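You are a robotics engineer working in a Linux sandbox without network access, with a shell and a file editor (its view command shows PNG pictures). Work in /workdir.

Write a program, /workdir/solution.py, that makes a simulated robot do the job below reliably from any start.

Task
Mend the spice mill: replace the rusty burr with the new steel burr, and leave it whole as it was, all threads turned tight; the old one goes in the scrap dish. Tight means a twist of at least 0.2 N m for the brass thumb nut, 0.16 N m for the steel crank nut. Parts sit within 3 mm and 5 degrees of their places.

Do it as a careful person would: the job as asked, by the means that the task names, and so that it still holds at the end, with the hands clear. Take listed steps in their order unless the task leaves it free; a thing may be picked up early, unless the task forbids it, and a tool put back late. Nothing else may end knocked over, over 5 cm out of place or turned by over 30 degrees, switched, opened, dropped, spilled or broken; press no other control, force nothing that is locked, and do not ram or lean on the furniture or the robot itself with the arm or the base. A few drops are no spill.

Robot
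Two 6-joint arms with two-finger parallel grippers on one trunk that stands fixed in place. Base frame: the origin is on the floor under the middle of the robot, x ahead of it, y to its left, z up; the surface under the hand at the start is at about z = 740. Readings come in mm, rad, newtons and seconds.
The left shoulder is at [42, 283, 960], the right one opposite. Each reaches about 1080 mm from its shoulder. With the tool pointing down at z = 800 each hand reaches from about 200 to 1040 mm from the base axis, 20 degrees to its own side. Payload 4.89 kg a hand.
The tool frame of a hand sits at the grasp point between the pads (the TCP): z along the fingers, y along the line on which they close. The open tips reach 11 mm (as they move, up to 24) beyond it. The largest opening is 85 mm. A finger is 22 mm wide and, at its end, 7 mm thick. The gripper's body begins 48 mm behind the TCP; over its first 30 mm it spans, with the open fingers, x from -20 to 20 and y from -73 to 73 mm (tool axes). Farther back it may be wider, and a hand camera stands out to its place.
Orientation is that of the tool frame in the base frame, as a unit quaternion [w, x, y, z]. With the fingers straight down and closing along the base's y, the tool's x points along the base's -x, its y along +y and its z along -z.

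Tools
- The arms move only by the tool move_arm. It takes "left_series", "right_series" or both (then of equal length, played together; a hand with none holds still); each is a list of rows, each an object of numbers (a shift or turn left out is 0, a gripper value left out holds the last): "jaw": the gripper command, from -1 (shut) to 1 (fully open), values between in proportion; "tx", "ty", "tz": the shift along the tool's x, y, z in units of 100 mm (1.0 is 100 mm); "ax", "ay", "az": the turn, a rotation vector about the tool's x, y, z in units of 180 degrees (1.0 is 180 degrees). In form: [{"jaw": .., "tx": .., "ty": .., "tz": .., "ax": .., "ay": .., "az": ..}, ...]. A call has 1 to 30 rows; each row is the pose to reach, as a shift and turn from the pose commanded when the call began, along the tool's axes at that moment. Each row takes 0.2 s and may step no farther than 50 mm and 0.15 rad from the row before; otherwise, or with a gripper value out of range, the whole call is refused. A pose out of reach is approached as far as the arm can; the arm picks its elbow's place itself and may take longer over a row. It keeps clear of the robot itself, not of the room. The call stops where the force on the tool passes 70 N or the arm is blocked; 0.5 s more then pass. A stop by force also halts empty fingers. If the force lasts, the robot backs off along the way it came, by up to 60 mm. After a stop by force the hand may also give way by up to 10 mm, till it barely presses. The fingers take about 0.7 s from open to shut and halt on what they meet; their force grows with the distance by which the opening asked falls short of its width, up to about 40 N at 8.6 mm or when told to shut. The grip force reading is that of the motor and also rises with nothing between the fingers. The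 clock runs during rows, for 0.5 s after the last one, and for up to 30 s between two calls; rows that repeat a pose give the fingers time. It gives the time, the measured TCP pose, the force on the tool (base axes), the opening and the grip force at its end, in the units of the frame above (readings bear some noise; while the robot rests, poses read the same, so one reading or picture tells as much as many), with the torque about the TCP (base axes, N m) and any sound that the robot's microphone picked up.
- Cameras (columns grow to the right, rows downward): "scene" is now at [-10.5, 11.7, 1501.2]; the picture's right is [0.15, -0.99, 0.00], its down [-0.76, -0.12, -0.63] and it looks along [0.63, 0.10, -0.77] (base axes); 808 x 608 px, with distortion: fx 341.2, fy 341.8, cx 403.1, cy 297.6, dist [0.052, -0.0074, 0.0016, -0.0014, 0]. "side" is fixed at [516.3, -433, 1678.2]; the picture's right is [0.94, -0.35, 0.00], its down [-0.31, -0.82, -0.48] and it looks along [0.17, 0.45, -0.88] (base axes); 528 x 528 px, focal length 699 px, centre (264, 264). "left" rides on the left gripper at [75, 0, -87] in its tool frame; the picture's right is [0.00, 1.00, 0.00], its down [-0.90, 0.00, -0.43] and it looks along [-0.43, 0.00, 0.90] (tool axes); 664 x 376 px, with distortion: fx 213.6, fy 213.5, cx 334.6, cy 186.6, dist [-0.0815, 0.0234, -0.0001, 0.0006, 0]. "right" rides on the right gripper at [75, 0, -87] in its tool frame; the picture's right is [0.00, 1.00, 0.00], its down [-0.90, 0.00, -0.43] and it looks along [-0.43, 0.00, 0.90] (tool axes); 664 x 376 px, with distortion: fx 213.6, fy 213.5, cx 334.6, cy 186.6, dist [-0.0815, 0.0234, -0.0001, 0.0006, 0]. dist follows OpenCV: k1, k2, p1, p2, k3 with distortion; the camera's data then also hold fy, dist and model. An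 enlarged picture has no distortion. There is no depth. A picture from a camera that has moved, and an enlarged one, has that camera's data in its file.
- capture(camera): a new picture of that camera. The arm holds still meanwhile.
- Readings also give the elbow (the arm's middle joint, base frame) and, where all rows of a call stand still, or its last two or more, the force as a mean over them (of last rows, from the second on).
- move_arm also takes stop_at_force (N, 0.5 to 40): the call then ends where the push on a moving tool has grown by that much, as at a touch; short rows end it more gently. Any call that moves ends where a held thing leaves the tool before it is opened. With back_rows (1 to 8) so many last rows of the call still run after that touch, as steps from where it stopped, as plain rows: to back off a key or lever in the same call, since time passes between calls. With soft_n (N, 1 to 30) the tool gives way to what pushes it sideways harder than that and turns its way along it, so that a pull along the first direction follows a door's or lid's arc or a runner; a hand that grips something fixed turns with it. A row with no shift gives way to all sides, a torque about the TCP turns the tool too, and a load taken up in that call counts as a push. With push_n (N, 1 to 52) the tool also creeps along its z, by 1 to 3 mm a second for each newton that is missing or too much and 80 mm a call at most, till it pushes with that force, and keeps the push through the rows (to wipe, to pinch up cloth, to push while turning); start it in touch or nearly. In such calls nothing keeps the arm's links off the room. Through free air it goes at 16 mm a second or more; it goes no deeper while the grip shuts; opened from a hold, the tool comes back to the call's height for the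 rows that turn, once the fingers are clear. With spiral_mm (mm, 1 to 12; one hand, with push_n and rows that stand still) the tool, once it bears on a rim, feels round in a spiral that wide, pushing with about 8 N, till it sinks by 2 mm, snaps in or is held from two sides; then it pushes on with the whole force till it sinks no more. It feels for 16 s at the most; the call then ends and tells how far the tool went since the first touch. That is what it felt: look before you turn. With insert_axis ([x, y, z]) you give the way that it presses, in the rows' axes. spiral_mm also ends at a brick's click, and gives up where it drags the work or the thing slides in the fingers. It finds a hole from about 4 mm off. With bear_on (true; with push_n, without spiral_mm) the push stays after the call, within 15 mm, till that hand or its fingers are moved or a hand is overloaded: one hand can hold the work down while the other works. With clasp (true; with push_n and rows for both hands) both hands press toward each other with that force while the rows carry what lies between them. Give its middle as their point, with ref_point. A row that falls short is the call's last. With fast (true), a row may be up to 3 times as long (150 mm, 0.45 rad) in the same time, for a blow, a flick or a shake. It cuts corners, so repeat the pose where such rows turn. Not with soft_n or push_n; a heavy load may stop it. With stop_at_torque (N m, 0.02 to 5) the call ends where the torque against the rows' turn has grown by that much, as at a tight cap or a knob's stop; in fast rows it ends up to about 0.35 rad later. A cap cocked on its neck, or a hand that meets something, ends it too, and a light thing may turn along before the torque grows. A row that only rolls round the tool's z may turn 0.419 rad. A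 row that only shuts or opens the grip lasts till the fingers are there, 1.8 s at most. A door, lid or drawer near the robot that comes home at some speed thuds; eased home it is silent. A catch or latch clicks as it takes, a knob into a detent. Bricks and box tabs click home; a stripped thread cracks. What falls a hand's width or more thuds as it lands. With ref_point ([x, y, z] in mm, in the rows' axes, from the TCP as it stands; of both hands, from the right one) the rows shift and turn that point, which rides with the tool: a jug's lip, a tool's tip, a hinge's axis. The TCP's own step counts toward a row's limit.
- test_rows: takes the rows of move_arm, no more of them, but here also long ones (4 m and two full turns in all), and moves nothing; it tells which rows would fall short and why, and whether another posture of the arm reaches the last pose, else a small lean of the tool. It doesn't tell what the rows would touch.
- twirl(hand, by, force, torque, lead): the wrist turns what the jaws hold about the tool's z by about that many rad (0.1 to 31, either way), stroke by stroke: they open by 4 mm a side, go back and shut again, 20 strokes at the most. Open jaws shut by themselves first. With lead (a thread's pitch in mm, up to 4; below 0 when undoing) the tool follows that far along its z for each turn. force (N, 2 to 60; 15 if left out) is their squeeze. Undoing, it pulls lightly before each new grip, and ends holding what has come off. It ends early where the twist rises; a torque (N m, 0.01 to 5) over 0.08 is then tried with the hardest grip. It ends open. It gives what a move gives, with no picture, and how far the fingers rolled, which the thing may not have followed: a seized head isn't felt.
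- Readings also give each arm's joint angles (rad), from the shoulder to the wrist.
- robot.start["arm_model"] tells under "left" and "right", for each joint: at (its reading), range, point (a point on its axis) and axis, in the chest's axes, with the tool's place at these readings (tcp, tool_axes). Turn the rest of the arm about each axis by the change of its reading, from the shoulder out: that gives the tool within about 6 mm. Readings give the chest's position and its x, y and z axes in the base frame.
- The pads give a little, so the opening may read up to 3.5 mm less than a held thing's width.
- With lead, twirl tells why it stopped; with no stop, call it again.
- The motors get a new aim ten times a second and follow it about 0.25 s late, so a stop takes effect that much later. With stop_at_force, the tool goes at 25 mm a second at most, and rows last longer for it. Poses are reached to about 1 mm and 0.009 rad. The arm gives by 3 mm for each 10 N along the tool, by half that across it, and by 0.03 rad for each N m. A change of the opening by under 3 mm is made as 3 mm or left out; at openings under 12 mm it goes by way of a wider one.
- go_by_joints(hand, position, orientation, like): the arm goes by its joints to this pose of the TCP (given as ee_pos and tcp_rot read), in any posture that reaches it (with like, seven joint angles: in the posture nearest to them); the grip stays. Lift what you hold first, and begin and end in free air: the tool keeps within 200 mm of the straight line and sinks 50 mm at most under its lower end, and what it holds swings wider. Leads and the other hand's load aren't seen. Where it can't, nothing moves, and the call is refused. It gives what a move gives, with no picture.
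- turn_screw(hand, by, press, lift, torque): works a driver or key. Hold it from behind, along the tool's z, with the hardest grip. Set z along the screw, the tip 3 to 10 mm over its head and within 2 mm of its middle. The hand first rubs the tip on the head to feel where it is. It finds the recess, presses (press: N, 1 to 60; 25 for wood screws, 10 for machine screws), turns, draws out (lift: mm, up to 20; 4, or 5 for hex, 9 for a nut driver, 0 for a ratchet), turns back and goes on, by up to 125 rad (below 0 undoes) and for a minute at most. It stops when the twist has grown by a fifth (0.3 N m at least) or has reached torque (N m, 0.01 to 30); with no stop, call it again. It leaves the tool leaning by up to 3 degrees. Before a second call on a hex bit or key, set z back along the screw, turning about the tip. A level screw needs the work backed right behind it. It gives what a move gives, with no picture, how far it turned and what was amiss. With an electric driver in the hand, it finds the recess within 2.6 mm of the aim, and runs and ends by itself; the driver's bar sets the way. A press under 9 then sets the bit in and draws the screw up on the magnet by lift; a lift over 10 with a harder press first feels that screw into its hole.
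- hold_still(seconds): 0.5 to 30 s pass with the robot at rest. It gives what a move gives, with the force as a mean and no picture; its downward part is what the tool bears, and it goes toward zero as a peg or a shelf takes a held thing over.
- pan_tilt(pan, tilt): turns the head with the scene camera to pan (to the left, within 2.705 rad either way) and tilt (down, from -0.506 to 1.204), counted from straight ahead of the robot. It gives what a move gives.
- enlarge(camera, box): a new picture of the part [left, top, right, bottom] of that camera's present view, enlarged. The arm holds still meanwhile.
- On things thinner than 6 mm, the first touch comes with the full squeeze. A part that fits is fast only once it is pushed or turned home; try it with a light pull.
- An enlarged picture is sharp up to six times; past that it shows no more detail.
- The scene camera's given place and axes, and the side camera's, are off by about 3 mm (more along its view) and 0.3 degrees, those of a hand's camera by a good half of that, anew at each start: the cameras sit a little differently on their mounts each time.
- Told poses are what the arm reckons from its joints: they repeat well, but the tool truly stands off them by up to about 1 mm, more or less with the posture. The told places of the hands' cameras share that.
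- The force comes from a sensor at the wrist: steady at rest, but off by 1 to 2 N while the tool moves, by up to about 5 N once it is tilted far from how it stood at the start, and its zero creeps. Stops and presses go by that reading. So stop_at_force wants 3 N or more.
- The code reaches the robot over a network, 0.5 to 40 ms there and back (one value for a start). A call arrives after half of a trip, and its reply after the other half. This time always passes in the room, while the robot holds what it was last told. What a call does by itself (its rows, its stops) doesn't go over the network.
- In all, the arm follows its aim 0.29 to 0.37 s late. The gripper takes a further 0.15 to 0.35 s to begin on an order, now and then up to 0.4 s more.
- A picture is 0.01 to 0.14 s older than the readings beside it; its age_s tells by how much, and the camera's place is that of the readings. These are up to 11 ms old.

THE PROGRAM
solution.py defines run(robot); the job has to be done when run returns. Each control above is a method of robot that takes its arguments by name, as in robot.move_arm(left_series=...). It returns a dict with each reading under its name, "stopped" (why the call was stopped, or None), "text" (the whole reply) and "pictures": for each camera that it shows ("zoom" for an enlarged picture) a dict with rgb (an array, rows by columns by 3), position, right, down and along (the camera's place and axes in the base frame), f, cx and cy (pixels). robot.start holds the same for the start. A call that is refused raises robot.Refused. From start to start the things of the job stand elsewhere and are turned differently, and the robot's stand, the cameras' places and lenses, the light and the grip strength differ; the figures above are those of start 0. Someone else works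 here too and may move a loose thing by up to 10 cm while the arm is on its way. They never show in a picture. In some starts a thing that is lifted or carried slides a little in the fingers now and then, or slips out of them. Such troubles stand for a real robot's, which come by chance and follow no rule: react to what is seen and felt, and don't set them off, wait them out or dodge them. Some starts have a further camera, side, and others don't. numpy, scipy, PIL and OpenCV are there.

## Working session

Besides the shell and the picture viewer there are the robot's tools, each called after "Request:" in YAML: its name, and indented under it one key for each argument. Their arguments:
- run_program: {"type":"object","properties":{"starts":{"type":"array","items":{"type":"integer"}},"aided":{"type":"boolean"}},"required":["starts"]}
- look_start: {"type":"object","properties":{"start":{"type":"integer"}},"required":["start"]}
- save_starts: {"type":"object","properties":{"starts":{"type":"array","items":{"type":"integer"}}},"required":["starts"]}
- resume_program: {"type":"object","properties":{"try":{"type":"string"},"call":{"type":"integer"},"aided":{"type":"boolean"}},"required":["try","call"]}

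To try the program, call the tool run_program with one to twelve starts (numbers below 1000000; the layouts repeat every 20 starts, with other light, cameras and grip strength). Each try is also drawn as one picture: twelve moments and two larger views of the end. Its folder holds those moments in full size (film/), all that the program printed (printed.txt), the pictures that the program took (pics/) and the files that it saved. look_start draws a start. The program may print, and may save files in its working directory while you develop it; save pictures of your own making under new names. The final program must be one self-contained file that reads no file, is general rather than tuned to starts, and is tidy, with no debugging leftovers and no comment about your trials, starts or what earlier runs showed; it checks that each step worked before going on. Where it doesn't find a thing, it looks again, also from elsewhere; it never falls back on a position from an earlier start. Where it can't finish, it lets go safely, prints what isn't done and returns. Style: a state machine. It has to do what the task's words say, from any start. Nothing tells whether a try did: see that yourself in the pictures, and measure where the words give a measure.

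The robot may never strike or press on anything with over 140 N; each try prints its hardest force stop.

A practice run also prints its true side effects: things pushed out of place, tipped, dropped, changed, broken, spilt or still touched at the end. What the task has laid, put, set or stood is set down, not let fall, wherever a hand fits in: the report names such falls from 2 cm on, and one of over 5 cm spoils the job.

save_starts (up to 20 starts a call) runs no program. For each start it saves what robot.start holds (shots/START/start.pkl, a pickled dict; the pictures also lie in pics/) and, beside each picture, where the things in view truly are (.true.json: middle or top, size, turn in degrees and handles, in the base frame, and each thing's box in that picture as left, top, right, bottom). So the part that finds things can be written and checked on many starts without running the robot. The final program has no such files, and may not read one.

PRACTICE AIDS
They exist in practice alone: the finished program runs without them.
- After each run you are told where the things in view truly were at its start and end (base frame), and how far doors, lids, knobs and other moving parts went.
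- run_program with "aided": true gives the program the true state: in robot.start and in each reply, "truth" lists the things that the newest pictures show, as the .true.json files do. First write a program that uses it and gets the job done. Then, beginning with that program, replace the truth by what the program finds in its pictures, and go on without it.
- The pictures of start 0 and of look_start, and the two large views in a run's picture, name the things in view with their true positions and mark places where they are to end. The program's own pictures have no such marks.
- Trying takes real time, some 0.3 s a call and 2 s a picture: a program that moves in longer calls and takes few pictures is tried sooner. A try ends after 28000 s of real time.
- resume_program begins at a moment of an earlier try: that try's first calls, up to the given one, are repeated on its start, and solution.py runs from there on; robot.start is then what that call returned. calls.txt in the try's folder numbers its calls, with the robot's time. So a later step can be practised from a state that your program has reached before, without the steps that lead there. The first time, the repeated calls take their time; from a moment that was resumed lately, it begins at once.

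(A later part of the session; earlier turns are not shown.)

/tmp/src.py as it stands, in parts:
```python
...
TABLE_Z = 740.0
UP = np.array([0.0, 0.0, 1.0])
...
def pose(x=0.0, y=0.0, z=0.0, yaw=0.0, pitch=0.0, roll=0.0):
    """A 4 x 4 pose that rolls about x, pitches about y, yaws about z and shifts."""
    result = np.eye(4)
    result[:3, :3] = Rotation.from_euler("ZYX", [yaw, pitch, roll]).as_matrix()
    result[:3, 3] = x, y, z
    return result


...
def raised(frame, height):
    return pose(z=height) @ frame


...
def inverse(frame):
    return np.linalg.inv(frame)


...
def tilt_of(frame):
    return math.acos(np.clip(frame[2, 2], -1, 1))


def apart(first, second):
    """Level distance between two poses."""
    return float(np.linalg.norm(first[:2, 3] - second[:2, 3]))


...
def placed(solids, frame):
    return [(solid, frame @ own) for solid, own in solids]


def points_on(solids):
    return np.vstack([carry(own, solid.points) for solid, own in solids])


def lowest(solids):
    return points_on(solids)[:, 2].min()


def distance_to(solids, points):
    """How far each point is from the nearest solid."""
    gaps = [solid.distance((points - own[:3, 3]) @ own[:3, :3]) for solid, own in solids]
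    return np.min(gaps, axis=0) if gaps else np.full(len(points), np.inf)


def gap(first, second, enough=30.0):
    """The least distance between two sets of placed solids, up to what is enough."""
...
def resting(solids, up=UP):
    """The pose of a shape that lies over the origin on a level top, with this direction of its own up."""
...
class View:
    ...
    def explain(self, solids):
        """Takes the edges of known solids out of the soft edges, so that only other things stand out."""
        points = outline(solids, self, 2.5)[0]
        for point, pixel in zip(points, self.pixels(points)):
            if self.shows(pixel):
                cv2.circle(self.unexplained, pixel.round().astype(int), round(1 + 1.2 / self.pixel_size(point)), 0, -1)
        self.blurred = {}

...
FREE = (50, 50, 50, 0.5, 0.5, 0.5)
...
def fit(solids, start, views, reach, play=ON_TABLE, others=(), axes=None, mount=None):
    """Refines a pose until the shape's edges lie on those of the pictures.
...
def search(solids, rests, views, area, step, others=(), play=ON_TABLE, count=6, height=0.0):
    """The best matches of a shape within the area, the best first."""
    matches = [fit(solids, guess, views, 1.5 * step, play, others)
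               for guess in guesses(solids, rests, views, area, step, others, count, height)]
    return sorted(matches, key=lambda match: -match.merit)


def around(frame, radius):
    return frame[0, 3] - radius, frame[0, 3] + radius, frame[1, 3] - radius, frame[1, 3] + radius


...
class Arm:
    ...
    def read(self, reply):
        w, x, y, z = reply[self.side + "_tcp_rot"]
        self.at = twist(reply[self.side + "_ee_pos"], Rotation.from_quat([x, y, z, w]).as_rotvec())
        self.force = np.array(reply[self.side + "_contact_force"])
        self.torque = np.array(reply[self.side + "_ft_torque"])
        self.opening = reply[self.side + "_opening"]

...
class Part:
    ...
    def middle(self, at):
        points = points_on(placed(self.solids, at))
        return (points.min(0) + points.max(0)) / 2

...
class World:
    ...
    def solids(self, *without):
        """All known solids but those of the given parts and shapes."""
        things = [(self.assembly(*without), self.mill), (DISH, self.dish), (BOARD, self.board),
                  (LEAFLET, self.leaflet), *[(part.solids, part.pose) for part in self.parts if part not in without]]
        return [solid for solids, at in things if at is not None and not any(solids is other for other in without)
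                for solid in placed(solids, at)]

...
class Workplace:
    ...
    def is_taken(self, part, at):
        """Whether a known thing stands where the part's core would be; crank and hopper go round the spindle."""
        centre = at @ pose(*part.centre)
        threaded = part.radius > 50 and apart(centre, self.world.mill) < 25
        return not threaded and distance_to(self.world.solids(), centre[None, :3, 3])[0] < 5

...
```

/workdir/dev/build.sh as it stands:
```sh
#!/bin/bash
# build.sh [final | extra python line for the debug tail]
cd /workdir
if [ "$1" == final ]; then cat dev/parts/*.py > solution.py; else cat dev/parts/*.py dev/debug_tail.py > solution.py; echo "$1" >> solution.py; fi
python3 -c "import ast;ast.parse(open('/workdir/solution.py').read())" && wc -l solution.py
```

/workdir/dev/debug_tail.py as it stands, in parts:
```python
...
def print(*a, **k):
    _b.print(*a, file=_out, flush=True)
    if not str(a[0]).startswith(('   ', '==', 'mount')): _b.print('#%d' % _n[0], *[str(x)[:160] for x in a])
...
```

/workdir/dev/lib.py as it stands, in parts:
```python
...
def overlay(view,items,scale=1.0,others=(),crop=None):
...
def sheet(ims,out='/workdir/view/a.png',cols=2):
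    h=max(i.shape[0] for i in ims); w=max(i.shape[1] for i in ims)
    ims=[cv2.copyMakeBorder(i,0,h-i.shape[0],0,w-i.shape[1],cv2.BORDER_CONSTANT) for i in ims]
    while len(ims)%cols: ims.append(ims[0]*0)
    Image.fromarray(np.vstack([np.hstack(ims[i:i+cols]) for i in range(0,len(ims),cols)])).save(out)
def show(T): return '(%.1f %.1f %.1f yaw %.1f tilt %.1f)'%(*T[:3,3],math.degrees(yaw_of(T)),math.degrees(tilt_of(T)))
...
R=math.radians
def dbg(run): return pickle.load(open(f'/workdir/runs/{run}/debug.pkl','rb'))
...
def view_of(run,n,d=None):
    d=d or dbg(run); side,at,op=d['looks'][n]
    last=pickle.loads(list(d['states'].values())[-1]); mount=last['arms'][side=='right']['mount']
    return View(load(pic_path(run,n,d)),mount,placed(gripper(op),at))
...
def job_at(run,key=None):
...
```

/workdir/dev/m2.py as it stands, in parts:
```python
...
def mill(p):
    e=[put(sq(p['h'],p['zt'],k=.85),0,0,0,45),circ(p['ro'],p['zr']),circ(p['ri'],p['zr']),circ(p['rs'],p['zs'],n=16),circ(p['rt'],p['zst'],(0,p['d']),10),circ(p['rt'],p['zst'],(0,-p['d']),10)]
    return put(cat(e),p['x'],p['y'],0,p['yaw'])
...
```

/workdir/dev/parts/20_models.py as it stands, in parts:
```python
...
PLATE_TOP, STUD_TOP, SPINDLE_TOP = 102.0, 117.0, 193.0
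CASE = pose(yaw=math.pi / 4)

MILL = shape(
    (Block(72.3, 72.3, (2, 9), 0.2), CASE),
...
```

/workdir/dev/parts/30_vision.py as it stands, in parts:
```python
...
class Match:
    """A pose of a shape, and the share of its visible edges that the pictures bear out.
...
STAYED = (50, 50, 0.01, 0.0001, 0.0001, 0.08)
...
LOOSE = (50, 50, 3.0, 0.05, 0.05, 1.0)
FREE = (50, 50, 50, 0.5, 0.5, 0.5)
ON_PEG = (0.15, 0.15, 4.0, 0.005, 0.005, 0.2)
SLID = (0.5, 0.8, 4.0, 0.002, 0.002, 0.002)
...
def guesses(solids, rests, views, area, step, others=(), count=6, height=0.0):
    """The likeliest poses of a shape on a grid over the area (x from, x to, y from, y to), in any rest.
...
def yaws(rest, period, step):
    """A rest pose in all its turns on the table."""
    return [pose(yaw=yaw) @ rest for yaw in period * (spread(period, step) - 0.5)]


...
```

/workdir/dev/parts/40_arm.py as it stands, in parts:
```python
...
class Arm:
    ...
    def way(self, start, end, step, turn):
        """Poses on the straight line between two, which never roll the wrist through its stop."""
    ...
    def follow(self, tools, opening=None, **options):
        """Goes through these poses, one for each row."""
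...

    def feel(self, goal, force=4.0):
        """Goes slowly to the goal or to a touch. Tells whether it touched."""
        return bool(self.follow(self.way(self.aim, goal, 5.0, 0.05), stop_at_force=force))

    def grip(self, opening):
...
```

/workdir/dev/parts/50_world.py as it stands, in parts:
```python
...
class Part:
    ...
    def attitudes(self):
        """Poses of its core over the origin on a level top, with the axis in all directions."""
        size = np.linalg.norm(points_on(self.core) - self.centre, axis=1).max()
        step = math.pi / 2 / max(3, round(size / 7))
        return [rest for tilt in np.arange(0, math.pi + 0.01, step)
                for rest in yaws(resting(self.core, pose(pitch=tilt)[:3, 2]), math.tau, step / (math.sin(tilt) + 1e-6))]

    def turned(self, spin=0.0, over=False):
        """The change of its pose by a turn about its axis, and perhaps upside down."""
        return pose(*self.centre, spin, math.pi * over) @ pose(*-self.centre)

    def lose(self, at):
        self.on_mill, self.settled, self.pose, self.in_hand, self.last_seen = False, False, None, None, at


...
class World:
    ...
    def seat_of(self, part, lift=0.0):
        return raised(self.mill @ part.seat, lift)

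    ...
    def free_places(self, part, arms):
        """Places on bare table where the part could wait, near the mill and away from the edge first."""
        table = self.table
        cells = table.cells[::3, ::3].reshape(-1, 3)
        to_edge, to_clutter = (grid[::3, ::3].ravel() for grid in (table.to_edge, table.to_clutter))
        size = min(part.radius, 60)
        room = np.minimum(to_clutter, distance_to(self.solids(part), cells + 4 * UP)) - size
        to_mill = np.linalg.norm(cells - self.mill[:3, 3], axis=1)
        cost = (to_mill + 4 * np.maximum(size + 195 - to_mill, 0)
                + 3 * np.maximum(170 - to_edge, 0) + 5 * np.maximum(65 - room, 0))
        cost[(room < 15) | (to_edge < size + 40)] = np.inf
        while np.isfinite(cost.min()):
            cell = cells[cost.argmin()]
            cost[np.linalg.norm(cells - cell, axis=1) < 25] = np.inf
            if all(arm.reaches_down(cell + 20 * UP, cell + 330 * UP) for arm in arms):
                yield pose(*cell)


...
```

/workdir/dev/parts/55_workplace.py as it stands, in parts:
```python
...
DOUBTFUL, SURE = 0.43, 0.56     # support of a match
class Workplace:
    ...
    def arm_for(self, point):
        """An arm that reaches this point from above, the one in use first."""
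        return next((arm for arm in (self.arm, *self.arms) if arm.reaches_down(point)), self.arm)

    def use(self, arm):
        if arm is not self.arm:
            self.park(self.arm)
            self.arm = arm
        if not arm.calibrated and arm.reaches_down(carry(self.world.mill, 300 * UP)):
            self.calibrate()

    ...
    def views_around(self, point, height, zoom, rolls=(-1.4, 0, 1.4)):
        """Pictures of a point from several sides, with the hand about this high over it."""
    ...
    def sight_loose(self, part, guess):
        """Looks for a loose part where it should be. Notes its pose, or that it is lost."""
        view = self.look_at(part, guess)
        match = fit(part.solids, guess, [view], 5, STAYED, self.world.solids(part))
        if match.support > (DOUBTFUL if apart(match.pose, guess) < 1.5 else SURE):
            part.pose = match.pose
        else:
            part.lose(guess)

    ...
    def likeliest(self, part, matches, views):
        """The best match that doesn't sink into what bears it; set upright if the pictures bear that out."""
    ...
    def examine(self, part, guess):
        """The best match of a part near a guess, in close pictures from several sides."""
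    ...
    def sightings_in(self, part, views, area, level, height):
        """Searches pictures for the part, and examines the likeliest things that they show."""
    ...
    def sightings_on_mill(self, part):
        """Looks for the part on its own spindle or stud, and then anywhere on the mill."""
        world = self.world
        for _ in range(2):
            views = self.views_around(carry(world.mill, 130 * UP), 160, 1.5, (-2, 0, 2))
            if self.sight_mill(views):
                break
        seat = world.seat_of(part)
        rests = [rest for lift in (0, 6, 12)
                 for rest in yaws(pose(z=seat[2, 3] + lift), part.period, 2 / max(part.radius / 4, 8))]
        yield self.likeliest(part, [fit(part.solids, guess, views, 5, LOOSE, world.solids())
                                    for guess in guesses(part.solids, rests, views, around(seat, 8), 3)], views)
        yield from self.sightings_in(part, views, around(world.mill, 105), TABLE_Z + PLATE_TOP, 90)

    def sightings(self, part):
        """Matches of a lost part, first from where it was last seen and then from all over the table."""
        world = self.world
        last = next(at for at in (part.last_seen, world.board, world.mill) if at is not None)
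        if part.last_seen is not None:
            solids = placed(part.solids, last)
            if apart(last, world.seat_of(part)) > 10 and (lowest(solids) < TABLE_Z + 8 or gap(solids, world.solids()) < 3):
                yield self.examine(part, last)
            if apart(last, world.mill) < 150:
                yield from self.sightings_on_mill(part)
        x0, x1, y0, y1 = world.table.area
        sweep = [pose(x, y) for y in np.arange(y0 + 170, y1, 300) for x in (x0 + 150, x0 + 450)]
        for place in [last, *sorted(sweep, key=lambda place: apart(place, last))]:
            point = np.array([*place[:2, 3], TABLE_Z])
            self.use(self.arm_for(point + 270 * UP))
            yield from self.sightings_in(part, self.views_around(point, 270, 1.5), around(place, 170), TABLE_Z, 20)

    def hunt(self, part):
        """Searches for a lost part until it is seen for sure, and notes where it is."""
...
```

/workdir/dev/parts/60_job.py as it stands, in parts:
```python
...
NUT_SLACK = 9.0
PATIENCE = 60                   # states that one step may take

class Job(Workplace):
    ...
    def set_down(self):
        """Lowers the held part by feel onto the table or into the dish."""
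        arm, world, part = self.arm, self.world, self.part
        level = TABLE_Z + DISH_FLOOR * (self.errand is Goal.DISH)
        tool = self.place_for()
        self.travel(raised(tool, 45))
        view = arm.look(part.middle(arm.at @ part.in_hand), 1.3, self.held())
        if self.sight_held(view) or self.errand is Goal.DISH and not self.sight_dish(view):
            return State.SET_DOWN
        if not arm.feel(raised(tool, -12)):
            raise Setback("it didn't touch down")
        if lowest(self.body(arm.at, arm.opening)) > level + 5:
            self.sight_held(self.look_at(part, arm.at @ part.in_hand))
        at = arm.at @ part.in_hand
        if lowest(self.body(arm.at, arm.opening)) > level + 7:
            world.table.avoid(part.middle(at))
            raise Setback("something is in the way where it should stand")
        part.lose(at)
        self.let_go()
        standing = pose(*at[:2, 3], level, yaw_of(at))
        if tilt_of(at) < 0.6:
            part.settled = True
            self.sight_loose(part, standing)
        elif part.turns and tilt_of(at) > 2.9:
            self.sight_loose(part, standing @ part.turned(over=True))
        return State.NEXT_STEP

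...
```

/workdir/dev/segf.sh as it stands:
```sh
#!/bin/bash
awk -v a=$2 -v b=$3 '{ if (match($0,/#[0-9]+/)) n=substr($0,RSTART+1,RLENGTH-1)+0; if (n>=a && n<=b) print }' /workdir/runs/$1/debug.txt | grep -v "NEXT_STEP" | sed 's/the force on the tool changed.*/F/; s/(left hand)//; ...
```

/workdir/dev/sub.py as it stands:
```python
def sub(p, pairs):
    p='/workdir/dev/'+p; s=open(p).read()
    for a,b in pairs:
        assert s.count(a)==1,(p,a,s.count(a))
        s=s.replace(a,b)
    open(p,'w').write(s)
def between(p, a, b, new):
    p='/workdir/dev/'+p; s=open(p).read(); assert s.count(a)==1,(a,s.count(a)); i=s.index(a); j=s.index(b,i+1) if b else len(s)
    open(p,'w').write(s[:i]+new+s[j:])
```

View /workdir/view/a.png

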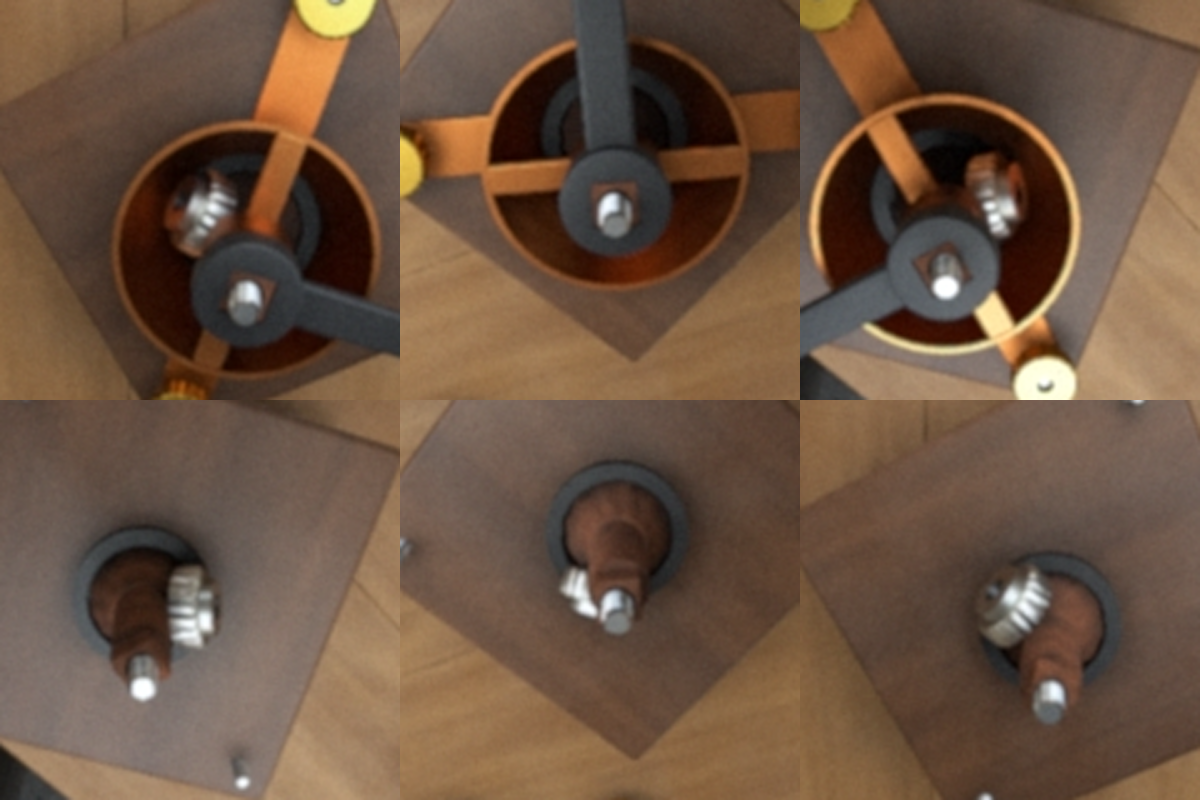

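```bash
cd /workdir && cat > dev/t32.py <<'E'
exec(open('/workdir/dev/lib.py').read())
run='027_start7'; d=dbg(run); c=np.array([491,104,864.])
for key,ns in (((336,'LOCATE'),(338,340,342)),((51,'LOCATE'),(53,55,57))):
    job=job_at(run,key); w=job.world; part=job.part; w.mill=pose(475.3,117,740,R(-16.7))
    others=w.solids()
    for ex in (0,1):
      for area,h,step in ((105,90,4.35),(30,20,4.35),(30,20,2.5)):
        vs=[view_of(run,n,d) for n in ns]
        if ex:
            for v in vs: v.explain(others)
        t=time.time()
        rests=[raised(r,TABLE_Z+102) for r in part.attitudes]
        ms=search(part.core,rests,vs,around(w.mill,area),step,others,FREE,12,h)
        print(key,ex,area,step,'%.0fs'%(time.time()-t),' '.join('%.0f/t%.0f:%.2f/%.2f%s'%(np.linalg.norm(part.middle(m.pose)-c),math.degrees(tilt_of(m.pose)),m.support,m.weakest,'T' if job.is_taken(part,m.pose) else '') for m in ms[:6]),flush=True)
E
python3 dev/t32.py
```

```text
(336, 'LOCATE') 0 105 4.35 20s 32/t70:0.47/0.45T 25/t45:0.48/0.43T 7/t22:0.47/0.42T 25/t133:0.40/0.37T 6/t142:0.40/0.35T 7/t54:0.36/0.35T
(336, 'LOCATE') 0 30 4.35 2s 38/t126:0.48/0.45T 29/t54:0.45/0.43T 13/t34:0.44/0.39T 5/t66:0.42/0.38T 6/t145:0.41/0.38T 32/t136:0.40/0.29T
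(336, 'LOCATE') 0 30 2.5 4s 7/t86:0.56/0.48T 8/t35:0.48/0.47T 13/t35:0.44/0.41T 29/t55:0.43/0.42T 26/t123:0.39/0.36T 27/t41:0.39/0.34T
(336, 'LOCATE') 1 105 4.35 19s 43/t57:0.52/0.33T 137/t93:0.33/0.25 125/t91:0.32/0.22 139/t66:0.23/0.20 140/t98:0.19/0.17 98/t58:0.23/0.12
(336, 'LOCATE') 1 30 4.35 2s 12/t101:0.52/0.45T 11/t119:0.37/0.35T 32/t41:0.42/0.29T 24/t53:0.39/0.31T 27/t91:0.40/0.29T 9/t143:0.33/0.25T
(336, 'LOCATE') 1 30 2.5 3s 5/t54:0.48/0.46T 8/t36:0.47/0.45T 43/t57:0.49/0.29T 38/t65:0.45/0.31T 26/t98:0.45/0.31T 29/t49:0.46/0.23T
(51, 'LOCATE') 0 105 4.35 18s 92/t1:0.65/0.63T 92/t177:0.47/0.46T 92/t177:0.48/0.45T 78/t165:0.44/0.42T 50/t90:0.52/0.33T 67/t80:0.45/0.31
(51, 'LOCATE') 0 30 4.35 2s 6/t44:0.49/0.44 6/t59:0.47/0.42T 4/t39:0.43/0.36 6/t153:0.43/0.36 43/t100:0.49/0.28 41/t65:0.34/0.30T
(51, 'LOCATE') 0 30 2.5 4s 8/t14:0.52/0.51T 6/t45:0.50/0.45 6/t172:0.47/0.43 6/t26:0.43/0.41 4/t31:0.41/0.38 12/t148:0.40/0.36T
(51, 'LOCATE') 1 105 4.35 22s 10/t48:0.41/0.35T 70/t139:0.34/0.29T 138/t72:0.23/0.22 142/t85:0.23/0.20 139/t106:0.20/0.19 128/t94:0.21/0.17
(51, 'LOCATE') 1 30 4.35 2s 12/t89:0.49/0.40 38/t91:0.46/0.44 5/t135:0.43/0.40 4/t39:0.43/0.36 26/t94:0.59/0.19 15/t41:0.36/0.33T
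(51, 'LOCATE') 1 30 2.5 4s 6/t59:0.48/0.41T 6/t26:0.43/0.41 11/t98:0.42/0.41 8/t56:0.41/0.39 7/t38:0.41/0.35T 5/t29:0.37/0.29
```

```bash
cd /workdir && cat > dev/t33.py <<'E'
exec(open('/workdir/dev/lib.py').read())
run='027_start7'; d=dbg(run); ims=[]
for key,ns,c in (((336,'LOCATE'),(338,340,342),(491,104,864.)),((51,'LOCATE'),(53,55,57),(494,107,864.))):
    job=job_at(run,key); w=job.world; part=job.part; w.mill=pose(475.3,117,740,R(-16.7)); c=np.array(c)
    others=w.solids(); vs=[view_of(run,n,d) for n in ns]
    b=math.atan2(117-c[1],475.5-c[0])
    T=pose(*c,b,R(108))@pose(z=-7)
    for reach in (1,3,6):
        m=fit(part.solids,T,vs,reach,FREE,others)
        print(reach,part.middle(m.pose)-c,show(m.pose),m.support,m.weakest,distance_to(others,points_on(placed(part.solids,m.pose))).min(), distance_to(others,(m.pose@pose(*part.centre))[None,:3,3]))
    ims+=[overlay(v,[placed(part.solids,T)],5,others,(c,200)) for v in vs]
sheet(ims,cols=3)
E
python3 dev/t33.py
```

```text
1 [-1.96  2.13 -1.42] (495.3 100.6 865.2 yaw -40.0 tilt 107.1) 0.5935614451672053 0.4946033113946872 0.011440478824503941 [7.31]
3 [-1.98  2.1  -1.5 ] (495.3 100.6 865.1 yaw -40.0 tilt 107.1) 0.5951646797901393 0.4944470906401998 0.029936355438511697 [7.29]
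6 [-1.98  2.09 -1.55] (495.3 100.6 865.1 yaw -40.0 tilt 107.2) 0.5960136688094296 0.49403138395377383 0.04190227867449714 [7.28]
1 [-1.38  1.68 -1.08] (499.3 104.5 865.8 yaw -28.4 tilt 108.5) 0.5195813985096851 0.5114113404665569 0.010032960357822418 [8.63]
3 [-1.37  1.62 -1.27] (499.4 104.5 865.6 yaw -28.4 tilt 108.7) 0.5197512913711209 0.5082191163174269 0.012890384510544806 [8.61]
6 [-1.4   1.72 -0.95] (499.3 104.6 865.9 yaw -28.4 tilt 108.3) 0.5153425659523313 0.507992646005727 0.07293221394141725 [8.64]
```

View /workdir/view/a.png

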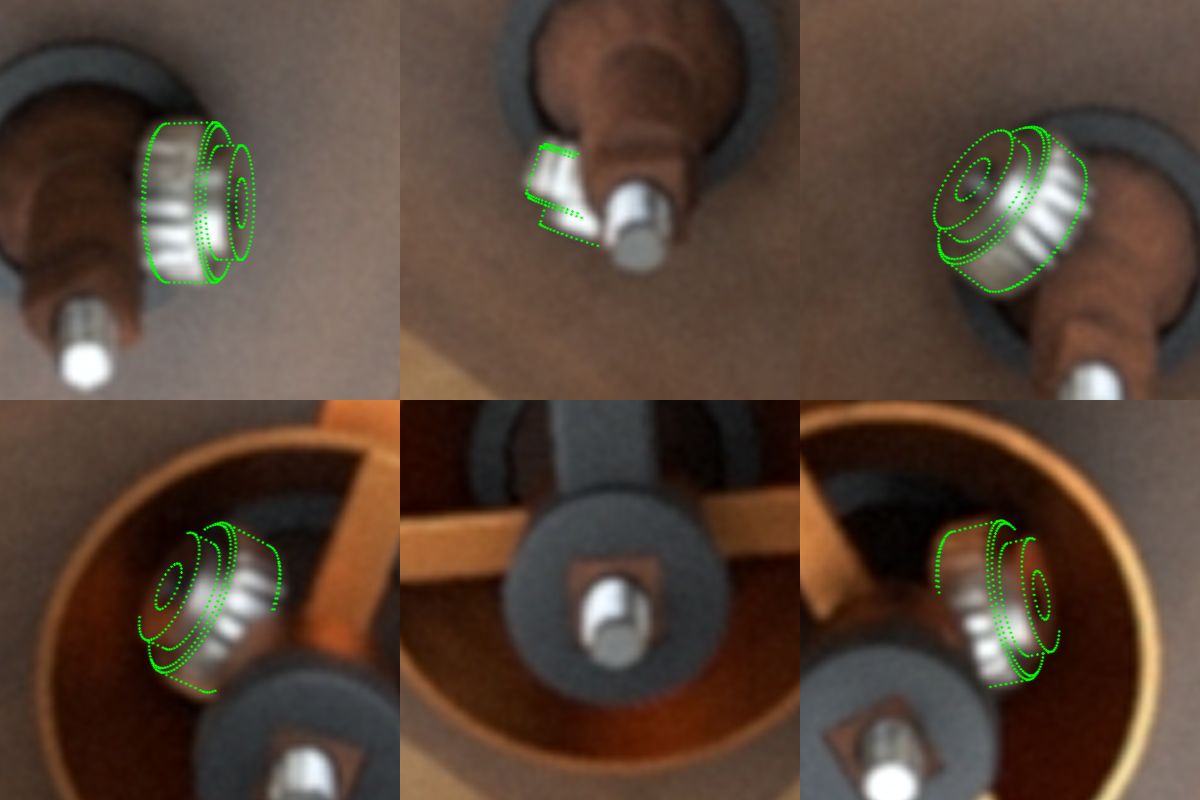

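```bash
cd /workdir && dev/segf.sh 027_start16 78 91 200; dev/segf.sh 027_start14 88 93 200; sed -n 86,92p runs/027_start16/calls.txt | cut -c1-260; python3 - <<'E'
exec(open('/workdir/dev/lib.py').read())
for r in ('027_start16','027_start14'):
    print(dbg(r)['table']['area'])
E
```

```text
== APPROACH crank #79 242s cpu 121
 grasp left TABLE (513.0 -48.5 933.6 y-115.9 t0.0) w 31 rest tilt 0 place lean 0
 fit MILL (512.9 -48.4 740.0 y64.0 t0.0) sup 0.80/0.76 d [-0.13 0.11 -0. ] dyaw -0.1 pics [81]
 #83 249s l rows 7 {'saf': 6} (513.3 -48.1 933.8 y-115.9 t0.1) w -1.43 F [ 0. -1.6 0.6] Tz 0.02 op 46.0 
== PICK crank #83 249s cpu 122
 #84 251s l rows 1 (513.2 -48.1 933.8 y-115.9 t0.1) w -1.43 F [ 0. -1.4 0.8] Tz 0.03 op 30.8 
 #85 252s l rows 1 {'saf': 8} (513.1 -48.0 938.3 y-115.9 t0.1) w -1.43 F [ 0.1 -0.1 -0.5] Tz -0.03 op 30.8 
== SET_DOWN crank #87 257s cpu 122
 SOUND heard: thud, thud, thud
 DROP after 55 mm (451.8 217.4 864.4 y-11.3 t0.1) op 0.0
crank: forced drop
== RECOVER crank #90 262s cpu 122
 #91 264s l rows 1 (451.8 217.4 864.4 y-11.3 t0.1) w -0.03 F [-0.3 -0.6 0.2] Tz 0.03 op 40.0 
 #88 268s l rows 1 {'saf': 4.0} (296.3 271.0 878.6 y153.4 t0.3) w 2.75 F [ 0. -0.1 -1.1] Tz -0.02 op 25.2 
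 #89 269s l rows 1 {'saf': 4.0} (296.4 270.7 882.4 y153.4 t0.2) w 2.75 F [-0.5 0. -1.3] Tz -0.02 op 25.2 
== SET_DOWN brass thumb nut #90 270s cpu 103
 SOUND heard: thud
 SOUND heard: thud
 DROP after 38 mm (296.8 270.2 982.2 y153.4 t0.3) op 0.0
brass thumb nut: forced drop
== RECOVER brass thumb nut #92 273s cpu 104
 #93 275s l rows 1 (296.8 270.2 982.2 y153.4 t0.3) w 2.75 F [-0.5 0. -1.1] Tz -0.01 op 34.8 
86 255.5 s move_arm
87 256.8 s move_arm
88 259.4 s move_arm
89 260.9 s move_arm
90 262.4 s move_arm
91 263.9 s move_arm
92 265.2 s move_arm
(np.float64(320.0), np.float64(1140.0), np.float64(-675.0), np.float64(680.0))
(np.float64(190.0), np.float64(1110.0), np.float64(-665.0), np.float64(825.0))
```

```bash
cd /workdir && dev/segf.sh 027_start9 716 814 200 | grep -v "search_part\|fit STEEL_NUT (.*pics \[.*,.*\]" | cut -c1-170 | head -70
```

```text
 #720 1708s l rows 7 {'saf': 6} (648.5 123.5 764.2 y-93.8 t54.5) w -0.84 F [ 0. 2.4 -1.9] Tz 0.04 op 42.4 
== PICK steel crank nut #720 1708s cpu 593
 #721 1710s l rows 1 (648.5 123.6 764.4 y-93.8 t54.5) w -0.84 F [ 0. 2.4 -1.5] Tz 0.05 op 27.6 
 #722 1711s l rows 1 {'saf': 8} (648.4 123.3 769.1 y-93.8 t54.5) w -0.85 F [-0.2 2.8 -2.1] Tz 0.00 op 27.6 
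== SET_DOWN steel crank nut #723 1712s cpu 593
 held steel crank nut d [-0.03 -1.3 -0.74] turn [0. 0.36 0.14] sup 0.73 pic 727 
 #728 1726s l rows 12 {'saf': 4.0} (404.6 -211.8 765.8 y103.9 t35.1) w 2.83 F [0.3 1.2 0.4] Tz 0.09 op 27.6 row 12 : F
 #729 1727s l rows 1 (404.6 -211.8 765.8 y103.9 t35.1) w 2.83 F [ 0.4 1.3 -0.5] Tz 0.10 op 39.3 
== LOCATE steel crank nut #730 1728s cpu 594
 examined (403.5 -201.8 755.1 y-166.2 t90.4) -> (403.4 -201.1 753.3 y-75.3 t89.9) 0.73/0.65
 HUNT steel crank nut 6s (403.4 -201.1 753.3 y-75.3 t89.9) middle [ 401. -194. 753.] mill [435. 8.] TRUE [(400, -195, 754, 'y14 t90')]
== APPROACH steel crank nut #736 1735s cpu 602
 grasp left TABLE (401.2 -192.4 765.9 y-75.7 t0.1) w 27.5 rest tilt 90 place lean 0
 fit STEEL_NUT (403.8 -201.2 753.3 y-74.6 t89.9) sup 0.81/0.77 d [ 0.4 -0.15 -0. ] dyaw 0.7 pics [738]
 #740 1759s l rows 8 {'saf': 6} (401.3 -192.3 766.2 y-75.0 t0.2) w -0.44 F [-0.6 0.3 0.5] Tz 0.00 op 43.2 
== PICK steel crank nut #740 1759s cpu 614
 #741 1762s l rows 1 (401.3 -192.3 766.2 y-75.0 t0.2) w -0.44 F [-0.4 0.2 0.7] Tz -0.01 op 27.2 
 #742 1762s l rows 1 {'saf': 8} (401.1 -192.3 770.0 y-75.0 t0.2) w -0.44 F [-0.7 0.5 -0.3] Tz -0.01 op 27.2 
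== SET_DOWN steel crank nut #743 1764s cpu 614
 held steel crank nut d [-0.08 1.18 -0.6 ] turn [-0. -0.01 0.01] sup 0.72 pic 746 
 #747 1773s l rows 12 {'saf': 4.0} (623.0 90.7 766.4 y-34.0 t0.3) w -0.27 F [-0.3 -0.2 1.8] Tz 0.01 op 26.8 row 12 : F
 #748 1774s l rows 1 (622.9 90.7 766.5 y-34.0 t0.3) w -0.27 F [-0.5 0.1 1. ] Tz 0.01 op 39.6 
== LOCATE steel crank nut #749 1775s cpu 615
 examined (631.4 86.5 754.0 y-40.1 t89.8) -> (631.6 86.1 753.1 y150.6 t90.3) 0.75/0.67
 HUNT steel crank nut 6s (631.6 86.1 753.1 y150.6 t90.3) middle [625. 91. 753.] mill [435. 8.] TRUE [(624, 89, 754, 'y56 t90')]
== APPROACH steel crank nut #755 1781s cpu 622
 grasp left TABLE (612.8 98.8 767.4 y-34.0 t30.3) w 27.5 rest tilt 0 place lean 60
 fit STEEL_NUT (632.2 85.8 753.1 y150.8 t90.3) sup 0.75/0.74 d [ 0.61 -0.27 -0. ] dyaw 0.3 pics [757]
 #759 1794s l rows 8 {'saf': 6} (613.2 98.3 767.3 y-33.8 t30.2) w -0.30 F [-0.8 1.5 1.3] Tz -0.08 op 42.8 
== PICK steel crank nut #759 1794s cpu 623
 #760 1796s l rows 1 (613.1 98.4 767.3 y-33.8 t30.3) w -0.30 F [-0.7 1.5 1.5] Tz -0.09 op 26.8 
 #761 1797s l rows 1 {'saf': 8} (612.9 98.3 771.7 y-33.8 t30.2) w -0.30 F [-0.8 1.5 0.7] Tz -0.09 op 26.8 
== SET_DOWN steel crank nut #762 1799s cpu 623
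 DROP after 87 mm (536.6 151.8 807.3 y9.2 t39.5) op 0.0
steel crank nut: forced drop
== RECOVER steel crank nut #764 1804s cpu 624
 #765 1806s l rows 1 (536.6 151.8 807.3 y9.2 t39.5) w 0.20 F [-1.2 1.6 1.6] Tz -0.01 op 36.8 
== LOCATE steel crank nut #766 1807s cpu 624
 examined (532.5 129.4 736.8 y-90.5 t5.7) -> (532.2 130.8 753.7 y-180.0 t179.3) 0.64/0.63
 HUNT steel crank nut 26s (532.2 130.8 753.7 y-180.0 t179.3) middle [532. 131. 747.] mill [435. 8.] TRUE [(531, 130, 747, 'y-170 t180')]
== APPROACH steel crank nut #779 1833s cpu 644
 grasp left TABLE (542.0 134.2 765.3 y17.6 t49.7) w 27.5 rest tilt 90 place lean 40
 fit STEEL_NUT (531.4 130.9 753.7 y180.0 t179.3) sup 0.70/0.64 d [-0.78 0.18 -0. ] dyaw -0.0 pics [781]
 #783 1846s l rows 8 {'saf': 6} (541.0 134.4 765.2 y17.8 t49.6) w 0.30 F [-1.2 1.6 -0.8] Tz 0.22 op 42.8 
== PICK steel crank nut #783 1846s cpu 645
 #784 1848s l rows 1 (540.9 134.3 765.4 y17.8 t49.6) w 0.30 F [-1.8 1.2 0.4] Tz 0.21 op 27.6 
 #785 1849s l rows 1 {'saf': 8} (541.2 134.3 770.6 y17.8 t49.6) w 0.30 F [-1.4 1.5 -1.3] Tz 0.21 op 27.6 
== SET_DOWN steel crank nut #786 1850s cpu 645
 held steel crank nut d [ 0.1 -0.03 1.17] turn [ 0. -0.15 0.01] sup 0.77 pic 788 
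 #789 1858s l rows 12 {'saf': 4.0} (399.6 213.5 765.4 y37.5 t40.1) w 1.15 F [-0.1 2. 1.1] Tz -0.16 op 27.2 row 12 : F
 #790 1860s l rows 1 (399.5 213.5 765.4 y37.5 t40.1) w 1.15 F [-0.4 2. 0.2] Tz -0.15 op 39.3 
== LOCATE steel crank nut #791 1861s cpu 646
 examined (409.3 221.1 754.3 y127.1 t89.8) -> (409.9 221.3 752.7 y127.8 t89.9) 0.72/0.65
 HUNT steel crank nut 6s (409.9 221.3 752.7 y127.8 t89.9) middle [416. 227. 753.] mill [435. 8.] TRUE [(414, 225, 754, 'y128 t90')]
== APPROACH steel crank nut #797 1867s cpu 653
 grasp left TABLE (428.5 235.9 765.1 y38.2 t49.9) w 27.5 rest tilt 0 place lean 40
 fit STEEL_NUT (409.0 220.8 752.7 y128.0 t89.9) sup 0.77/0.74 d [-0.91 -0.53 0. ] dyaw 0.1 pics [800]
 #802 1881s l rows 7 {'saf': 6} (427.4 235.5 765.2 y38.4 t49.9) w 0.37 F [-1.6 1.6 -0.5] Tz 0.25 op 42.8 
== PICK steel crank nut #802 1881s cpu 654
 #803 1883s l rows 1 (427.5 235.5 765.2 y38.4 t49.9) w 0.37 F [-1.4 1.6 -0.3] Tz 0.23 op 26.8 
 #804 1884s l rows 1 {'saf': 8} (427.2 235.7 769.8 y38.4 t49.9) w 0.37 F [-1.4 1.7 -1. ] Tz 0.23 op 26.8 
== GIVE_UP steel crank nut #805 1886s cpu 654
== SET_DOWN steel crank nut #806 1887s cpu 654
 held steel crank nut d [ 0.02 -0.37 0.65] turn [-0.01 0.26 0.14] sup 0.80 pic 808 
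 #809 1895s l rows 12 {'saf': 4.0} (405.6 217.5 765.4 y37.8 t40.0) w 1.13 F [0. 1.4 0.9] Tz -0.12 op 26.8 row 12 : F
 #810 1896s l rows 1 (404.7 217.5 765.7 y37.8 t40.0) w 1.13 F [-0.5 1.8 0.3] Tz -0.14 op 40.0 
 fit STEEL_NUT (415.4 225.6 740.0 y56.4 t0.0) sup 0.78/0.75 d [-0.65 0.6 0. ] dyaw -0.0 pics [812]
 #813 1899s l rows 1 (376.8 196.5 807.5 y37.8 t40.0) w 1.24 F [-0.3 1.9 -0.1] Tz -0.14 op 40.0 
Stopped: forced drop
Not done: steel crank nut fitted to the mill
```

```bash
cd /workdir/dev && cat sub.py && cat > /tmp/e1.py <<'E'
exec(open('/workdir/dev/sub.py').read())
sub('parts/40_arm.py',[('''    def feel(self, goal, force=4.0):
        """Goes slowly to the goal or to a touch. Tells whether it touched."""
        return bool(self.follow(self.way(self.aim, goal, 5.0, 0.05), stop_at_force=force))
''','''    def feel(self, goal, force=4.0, step=5.0):
        """Goes slowly to the goal or to a touch. Tells whether it touched."""
        return bool(self.follow(self.way(self.aim, goal, step, 0.05), stop_at_force=force))
''')])
sub('parts/50_world.py',[('''+ 3 * np.maximum(170 - to_edge, 0)''','''+ 3 * np.maximum(220 - to_edge, 0)'''),
('''        return [rest for tilt in np.arange(0, math.pi + 0.01, step)
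                for rest in yaws(resting(self.core, pose(pitch=tilt)[:3, 2]), math.tau, step / (math.sin(tilt) + 1e-6))]
''','''        return [rest for tilt in np.arange(0, math.pi + 0.01, step) for rest in
                yaws(resting(self.core, pose(pitch=tilt)[:3, 2]), math.tau, step / (math.sin(tilt) + 1e-6))]
''')])
sub('parts/55_workplace.py',[('''        match = fit(part.solids, guess, [view], 5, STAYED, self.world.solids(part))
        if match.support > (DOUBTFUL if apart(match.pose, guess) < 1.5 else SURE):
''','''        match = best_of(fit(part.solids, guess, [view], reach, STAYED, self.world.solids(part)) for reach in (5, 12))
        if match.merit / 2 > (DOUBTFUL if apart(match.pose, guess) < 1.5 else SURE):
'''),
('''        """Looks for the part on its own spindle or stud, and then anywhere on the mill."""
''','''        """Looks for the part on its own spindle or stud, in the well round the burr, and anywhere on the mill."""
'''),
('''        seat = world.seat_of(part)
        rests = [rest for lift in (0, 6, 12)
                 for rest in yaws(pose(z=seat[2, 3] + lift), part.period, 2 / max(part.radius / 4, 8))]
        yield self.likeliest(part, [fit(part.solids, guess, views, 5, LOOSE, world.solids())
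                                    for guess in guesses(part.solids, rests, views, around(seat, 8), 3)], views)
''','''        seat, others = world.seat_of(part), world.solids()
        if not any(other.on_mill and np.allclose(other.seat, part.seat) for other in world.parts):
            rests = [rest for lift in (0, 6, 12)
                     for rest in yaws(pose(z=seat[2, 3] + lift), part.period, 2 / max(part.radius / 4, 8))]
            yield self.likeliest(part, [fit(part.solids, guess, views, 5, LOOSE, others)
                                        for guess in guesses(part.solids, rests, views, around(seat, 8), 3)], views)
        if part.turns:
            leaning = [world.mill @ rest @ pose(*-part.centre) @ part.turned(over=over)
                       for rest in yaws(WELL, math.tau, 0.35) for over in (False, True)]
            matches = (fit(part.solids, at, views, 4, SETTLED, others) for at in leaning)
            match = best_of(match for match in matches if not self.is_taken(part, match.pose))
            if match.weakest > DOUBTFUL:
                yield self.examine(part, match.pose)
'''),
('''        if part.last_seen is not None:
            solids = placed(part.solids, last)
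            if apart(last, world.seat_of(part)) > 10 and (lowest(solids) < TABLE_Z + 8 or gap(solids, world.solids()) < 3):
                yield self.examine(part, last)
            if apart(last, world.mill) < 150:
                yield from self.sightings_on_mill(part)
        x0, x1, y0, y1 = world.table.area
        sweep = [pose(x, y) for y in np.arange(y0 + 170, y1, 300) for x in (x0 + 150, x0 + 450)]
        for place in [last, *sorted(sweep, key=lambda place: apart(place, last))]:
            point = np.array([*place[:2, 3], TABLE_Z])
''','''        solids = placed(part.solids, last)
        at_rest = lowest(solids) < TABLE_Z + 8 or gap(solids, world.solids()) < 3
        if last is part.last_seen and at_rest and apart(last, world.seat_of(part)) > 10:
            yield self.examine(part, last)
        x0, x1, y0, y1 = world.table.area
        sweep = [pose(x, y) for y in np.arange(y0 + 170, y1, 300) for x in (x0 + 150, x0 + 450)]
        places = [(apart(world.mill, last) - 150, None), *[(apart(place, last), place) for place in (last, *sweep)]]
        for _, place in sorted(places, key=lambda item: item[0]):
            if place is None:
                yield from self.sightings_on_mill(part)
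                continue
            point = np.array([*place[:2, 3], TABLE_Z])
''')])
sub('parts/30_vision.py',[('''FREE = (50, 50, 50, 0.5, 0.5, 0.5)
''','''SETTLED = (3.0, 3.0, 1.5, 0.08, 0.08, 0.15)
FREE = (50, 50, 50, 0.5, 0.5, 0.5)
''')])
sub('parts/20_models.py',[('''CASE = pose(yaw=math.pi / 4)
''','''CASE = pose(yaw=math.pi / 4)
WELL = pose(x=20, z=122, pitch=-1.88)      # the middle of a nut that stands on its rim and leans on the burr
''')])
sub('parts/60_job.py',[('PATIENCE = 60   ','PATIENCE = 120  '),
('''        if not arm.feel(raised(tool, -12)):
''','''        if not (arm.feel(raised(tool, 8)) or arm.feel(raised(tool, -12), step=2.5)):
''')])
E
python3 /tmp/e1.py; cd /workdir; cat > dev/t34.py <<'E'
exec(open('/workdir/dev/lib.py').read())
for run,key,ns,c in (('027_start7',(336,'LOCATE'),(338,340,342),(491,104,864.)),('027_start7',(51,'LOCATE'),(53,55,57),(494,107,864.)),('027_start2',(51,'LOCATE'),(53,55,57),(465,34,849.)),('027_start5',(119,'LOCATE'),(121,123,125),(489,100,850.)),('027_start6',(52,'LOCATE'),(54,56,58),(609,84,747.)),
   ('024_start12',None,53,0),('024_start12',None,398,0),('024_start12',None,612,0),('024_start12',None,830,0)):
    d=dbg(run)
    if key is None:
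        key=max(k for k in d['states'] if k[0]<ns); ns=[n for n in sorted(d['looks']) if n>=ns][:3]; c=None
    job=job_at(run,key); w=job.world; part=job.part; part.lose(None); vs=[view_of(run,n,d) for n in ns]
    job.views_around=lambda *a,**k: vs
    job.examine=lambda p,g: Match(g,-1,-1)
    job.sightings_in=lambda *a: []
    _b=best_of; L=[]
    def best_of(ms):
        m=_b(ms); L.append(m); return m
    t=time.time(); ms=list(job.sightings_on_mill(part)); best_of=_b; m=L[-1]
    print(run,key,part.name,'%.0fs'%(time.time()-t),len(ms),show(m.pose),part.middle(m.pose).round(),c,'%.2f/%.2f'%(m.support,m.weakest),(inverse(w.mill)@m.pose@pose(*part.centre))[:3,3])
E
python3 dev/t34.py
```

```text
def sub(p, pairs):
    p='/workdir/dev/'+p; s=open(p).read()
    for a,b in pairs:
        assert s.count(a)==1,(p,a,s.count(a))
        s=s.replace(a,b)
    open(p,'w').write(s)
def between(p, a, b, new):
    p='/workdir/dev/'+p; s=open(p).read(); assert s.count(a)==1,(a,s.count(a)); i=s.index(a); j=s.index(b,i+1) if b else len(s)
    open(p,'w').write(s[:i]+new+s[j:])
027_start7 (336, 'LOCATE') steel crank nut 5s 2 (495.2 100.5 864.8 yaw 137.7 tilt 107.4) [489. 106. 862.] (491, 104, 864.0) 0.61/0.49 [ 18.1   -7.34 122.73]
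027_start7 (51, 'LOCATE') steel crank nut 5s 2 (499.4 104.5 864.4 yaw 152.0 tilt 108.3) [493. 109. 862.] (494, 107, 864.0) 0.51/0.50 [ 19.85  -3.52 122.16]
027_start2 (51, 'LOCATE') steel crank nut 5s 1 (408.0 16.9 863.9 yaw -157.6 tilt 105.9) [401.  14. 861.] (465, 34, 849.0) 0.40/0.24 [ 20.85  -3.11 121.95]
027_start5 (119, 'LOCATE') brass thumb nut 5s 1 (519.5 70.9 864.1 yaw -60.5 tilt 107.1) [524.  63. 861.] (489, 100, 850.0) 0.32/0.21 [ 12.06  13.83 121.74]
027_start6 (52, 'LOCATE') steel crank nut 6s 1 (447.4 77.2 864.6 yaw -111.3 tilt 104.5) [445.  70. 862.] (609, 84, 747.0) 0.29/0.28 [ 14.41  12.02 122.83]
024_start12 (51, 'NEXT_STEP') steel crank nut 5s 2 (450.9 132.4 865.6 yaw -151.7 tilt 106.9) [444. 128. 863.] None 0.78/0.76 [ 19.64  -2.23 123.58]Traceback (most recent call last):
  File "/workdir/dev/t34.py", line 14, in <module>
    t=time.time(); ms=list(job.sightings_on_mill(part)); best_of=_b; m=L[-1]
                                                                       ~^^^^
IndexError: list index out of range
```

```bash
cd /workdir/dev && cat > /tmp/e2.py <<'E'
exec(open('/workdir/dev/sub.py').read())
between('parts/55_workplace.py','    def sightings(self, part):','    def hunt(self, part):','''    def sightings_on_table(self, part, place):
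        point = np.array([*place[:2, 3], TABLE_Z])
        self.use(self.arm_for(point + 270 * UP))
        yield from self.sightings_in(part, self.views_around(point, 270, 1.5), around(place, 170), TABLE_Z, 20)

    def sightings(self, part):
        """Matches of a lost part: where it was last seen, then on the mill and the table, nearby places first."""
        world = self.world
        last = next(at for at in (part.last_seen, world.board, world.mill) if at is not None)
        solids = placed(part.solids, last)
        at_rest = lowest(solids) < TABLE_Z + 8 or gap(solids, world.solids()) < 3
        if last is part.last_seen and at_rest and apart(last, world.seat_of(part)) > 10:
            yield self.examine(part, last)
        x0, x1, y0, y1 = world.table.area
        places = [last, *[pose(x, y) for y in np.arange(y0 + 170, y1, 300) for x in (x0 + 150, x0 + 450)]]
        searches = [(apart(world.mill, last) - 150, self.sightings_on_mill(part)),
                    *[(apart(place, last), self.sightings_on_table(part, place)) for place in places]]
        for _, matches in sorted(searches, key=lambda item: item[0]):
            yield from matches

''')
E
python3 /tmp/e2.py; cd /workdir; dev/build.sh "_RESUME=('027_start7',336,'LOCATE')"
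```

```text
2159 solution.py
```

Request:
resume_program:
  try: "027_start7"
  call: 336
  aided: true

```text
start 7: the program ran to its end; ended at 1862 s after 429 calls; force stops 0; side effects: none; picture: runs/028_start7/film.png
truly, at the start (base frame, mm): wooden spice mill middle [477.0, 116.0, 836.0], turned -151.0 degrees; steel burr middle [681.0, 408.0, 786.0], turned -46.0 degrees; copper hopper middle [477.0, 116.0, 873.0], turned -106.0 degrees; mill crank middle [440.0, 127.0, 925.0], turned 164.0 degrees; brass thumb nut middle [500.0, 195.0, 853.0], turned -151.0 degrees; brass thumb nut middle [454.0, 37.0, 853.0], turned -151.0 degrees; steel crank nut middle [477.0, 116.0, 927.0], turned -151.0 degrees; rusty burr middle [477.0, 116.0, 880.0], turned 164.0 degrees; spice scrap top [683.0, -100.0, 744.0], turned -86.0 degrees; spare part board middle [640.0, 427.0, 750.0], turned -102.0 degrees; striped t-shirt middle [724.0, 726.0, 771.0], its own corners (two of the hem, then the upper outer ends) [[758.0, 698.0, 742.0], [700.0, 709.0, 741.0], [638.0, 694.0, 741.0], [772.0, 763.0, 741.0]], the middle of its top edge [660.0, 745.0, 759.0], 20% lying open
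truly, at the end (base frame, mm): wooden spice mill middle [476.0, 117.0, 836.0], turned -152.0 degrees; steel burr middle [476.0, 117.0, 880.0], turned -17.0 degrees; copper hopper middle [476.0, 117.0, 873.0], turned -107.0 degrees; mill crank middle [439.0, 129.0, 925.0], turned 163.0 degrees; brass thumb nut middle [499.0, 195.0, 853.0], turned 155.0 degrees; brass thumb nut middle [452.0, 38.0, 853.0], turned 143.0 degrees; steel crank nut middle [476.0, 117.0, 927.0], turned 112.0 degrees; rusty burr middle [679.0, -102.0, 782.0], turned 63.0 degrees; spice scrap top [683.0, -100.0, 744.0], turned -86.0 degrees
truly, parts that move: spice mill drawer slides from 0 (shut) to 70 (open) mm: 0 at the start, 0 to 0 on the way, 0 at the end
#595 hopper: the fingers shut to 0 mm, not on the part
#765 The mill is mended.
#765 END real 874s sim 1862s
```

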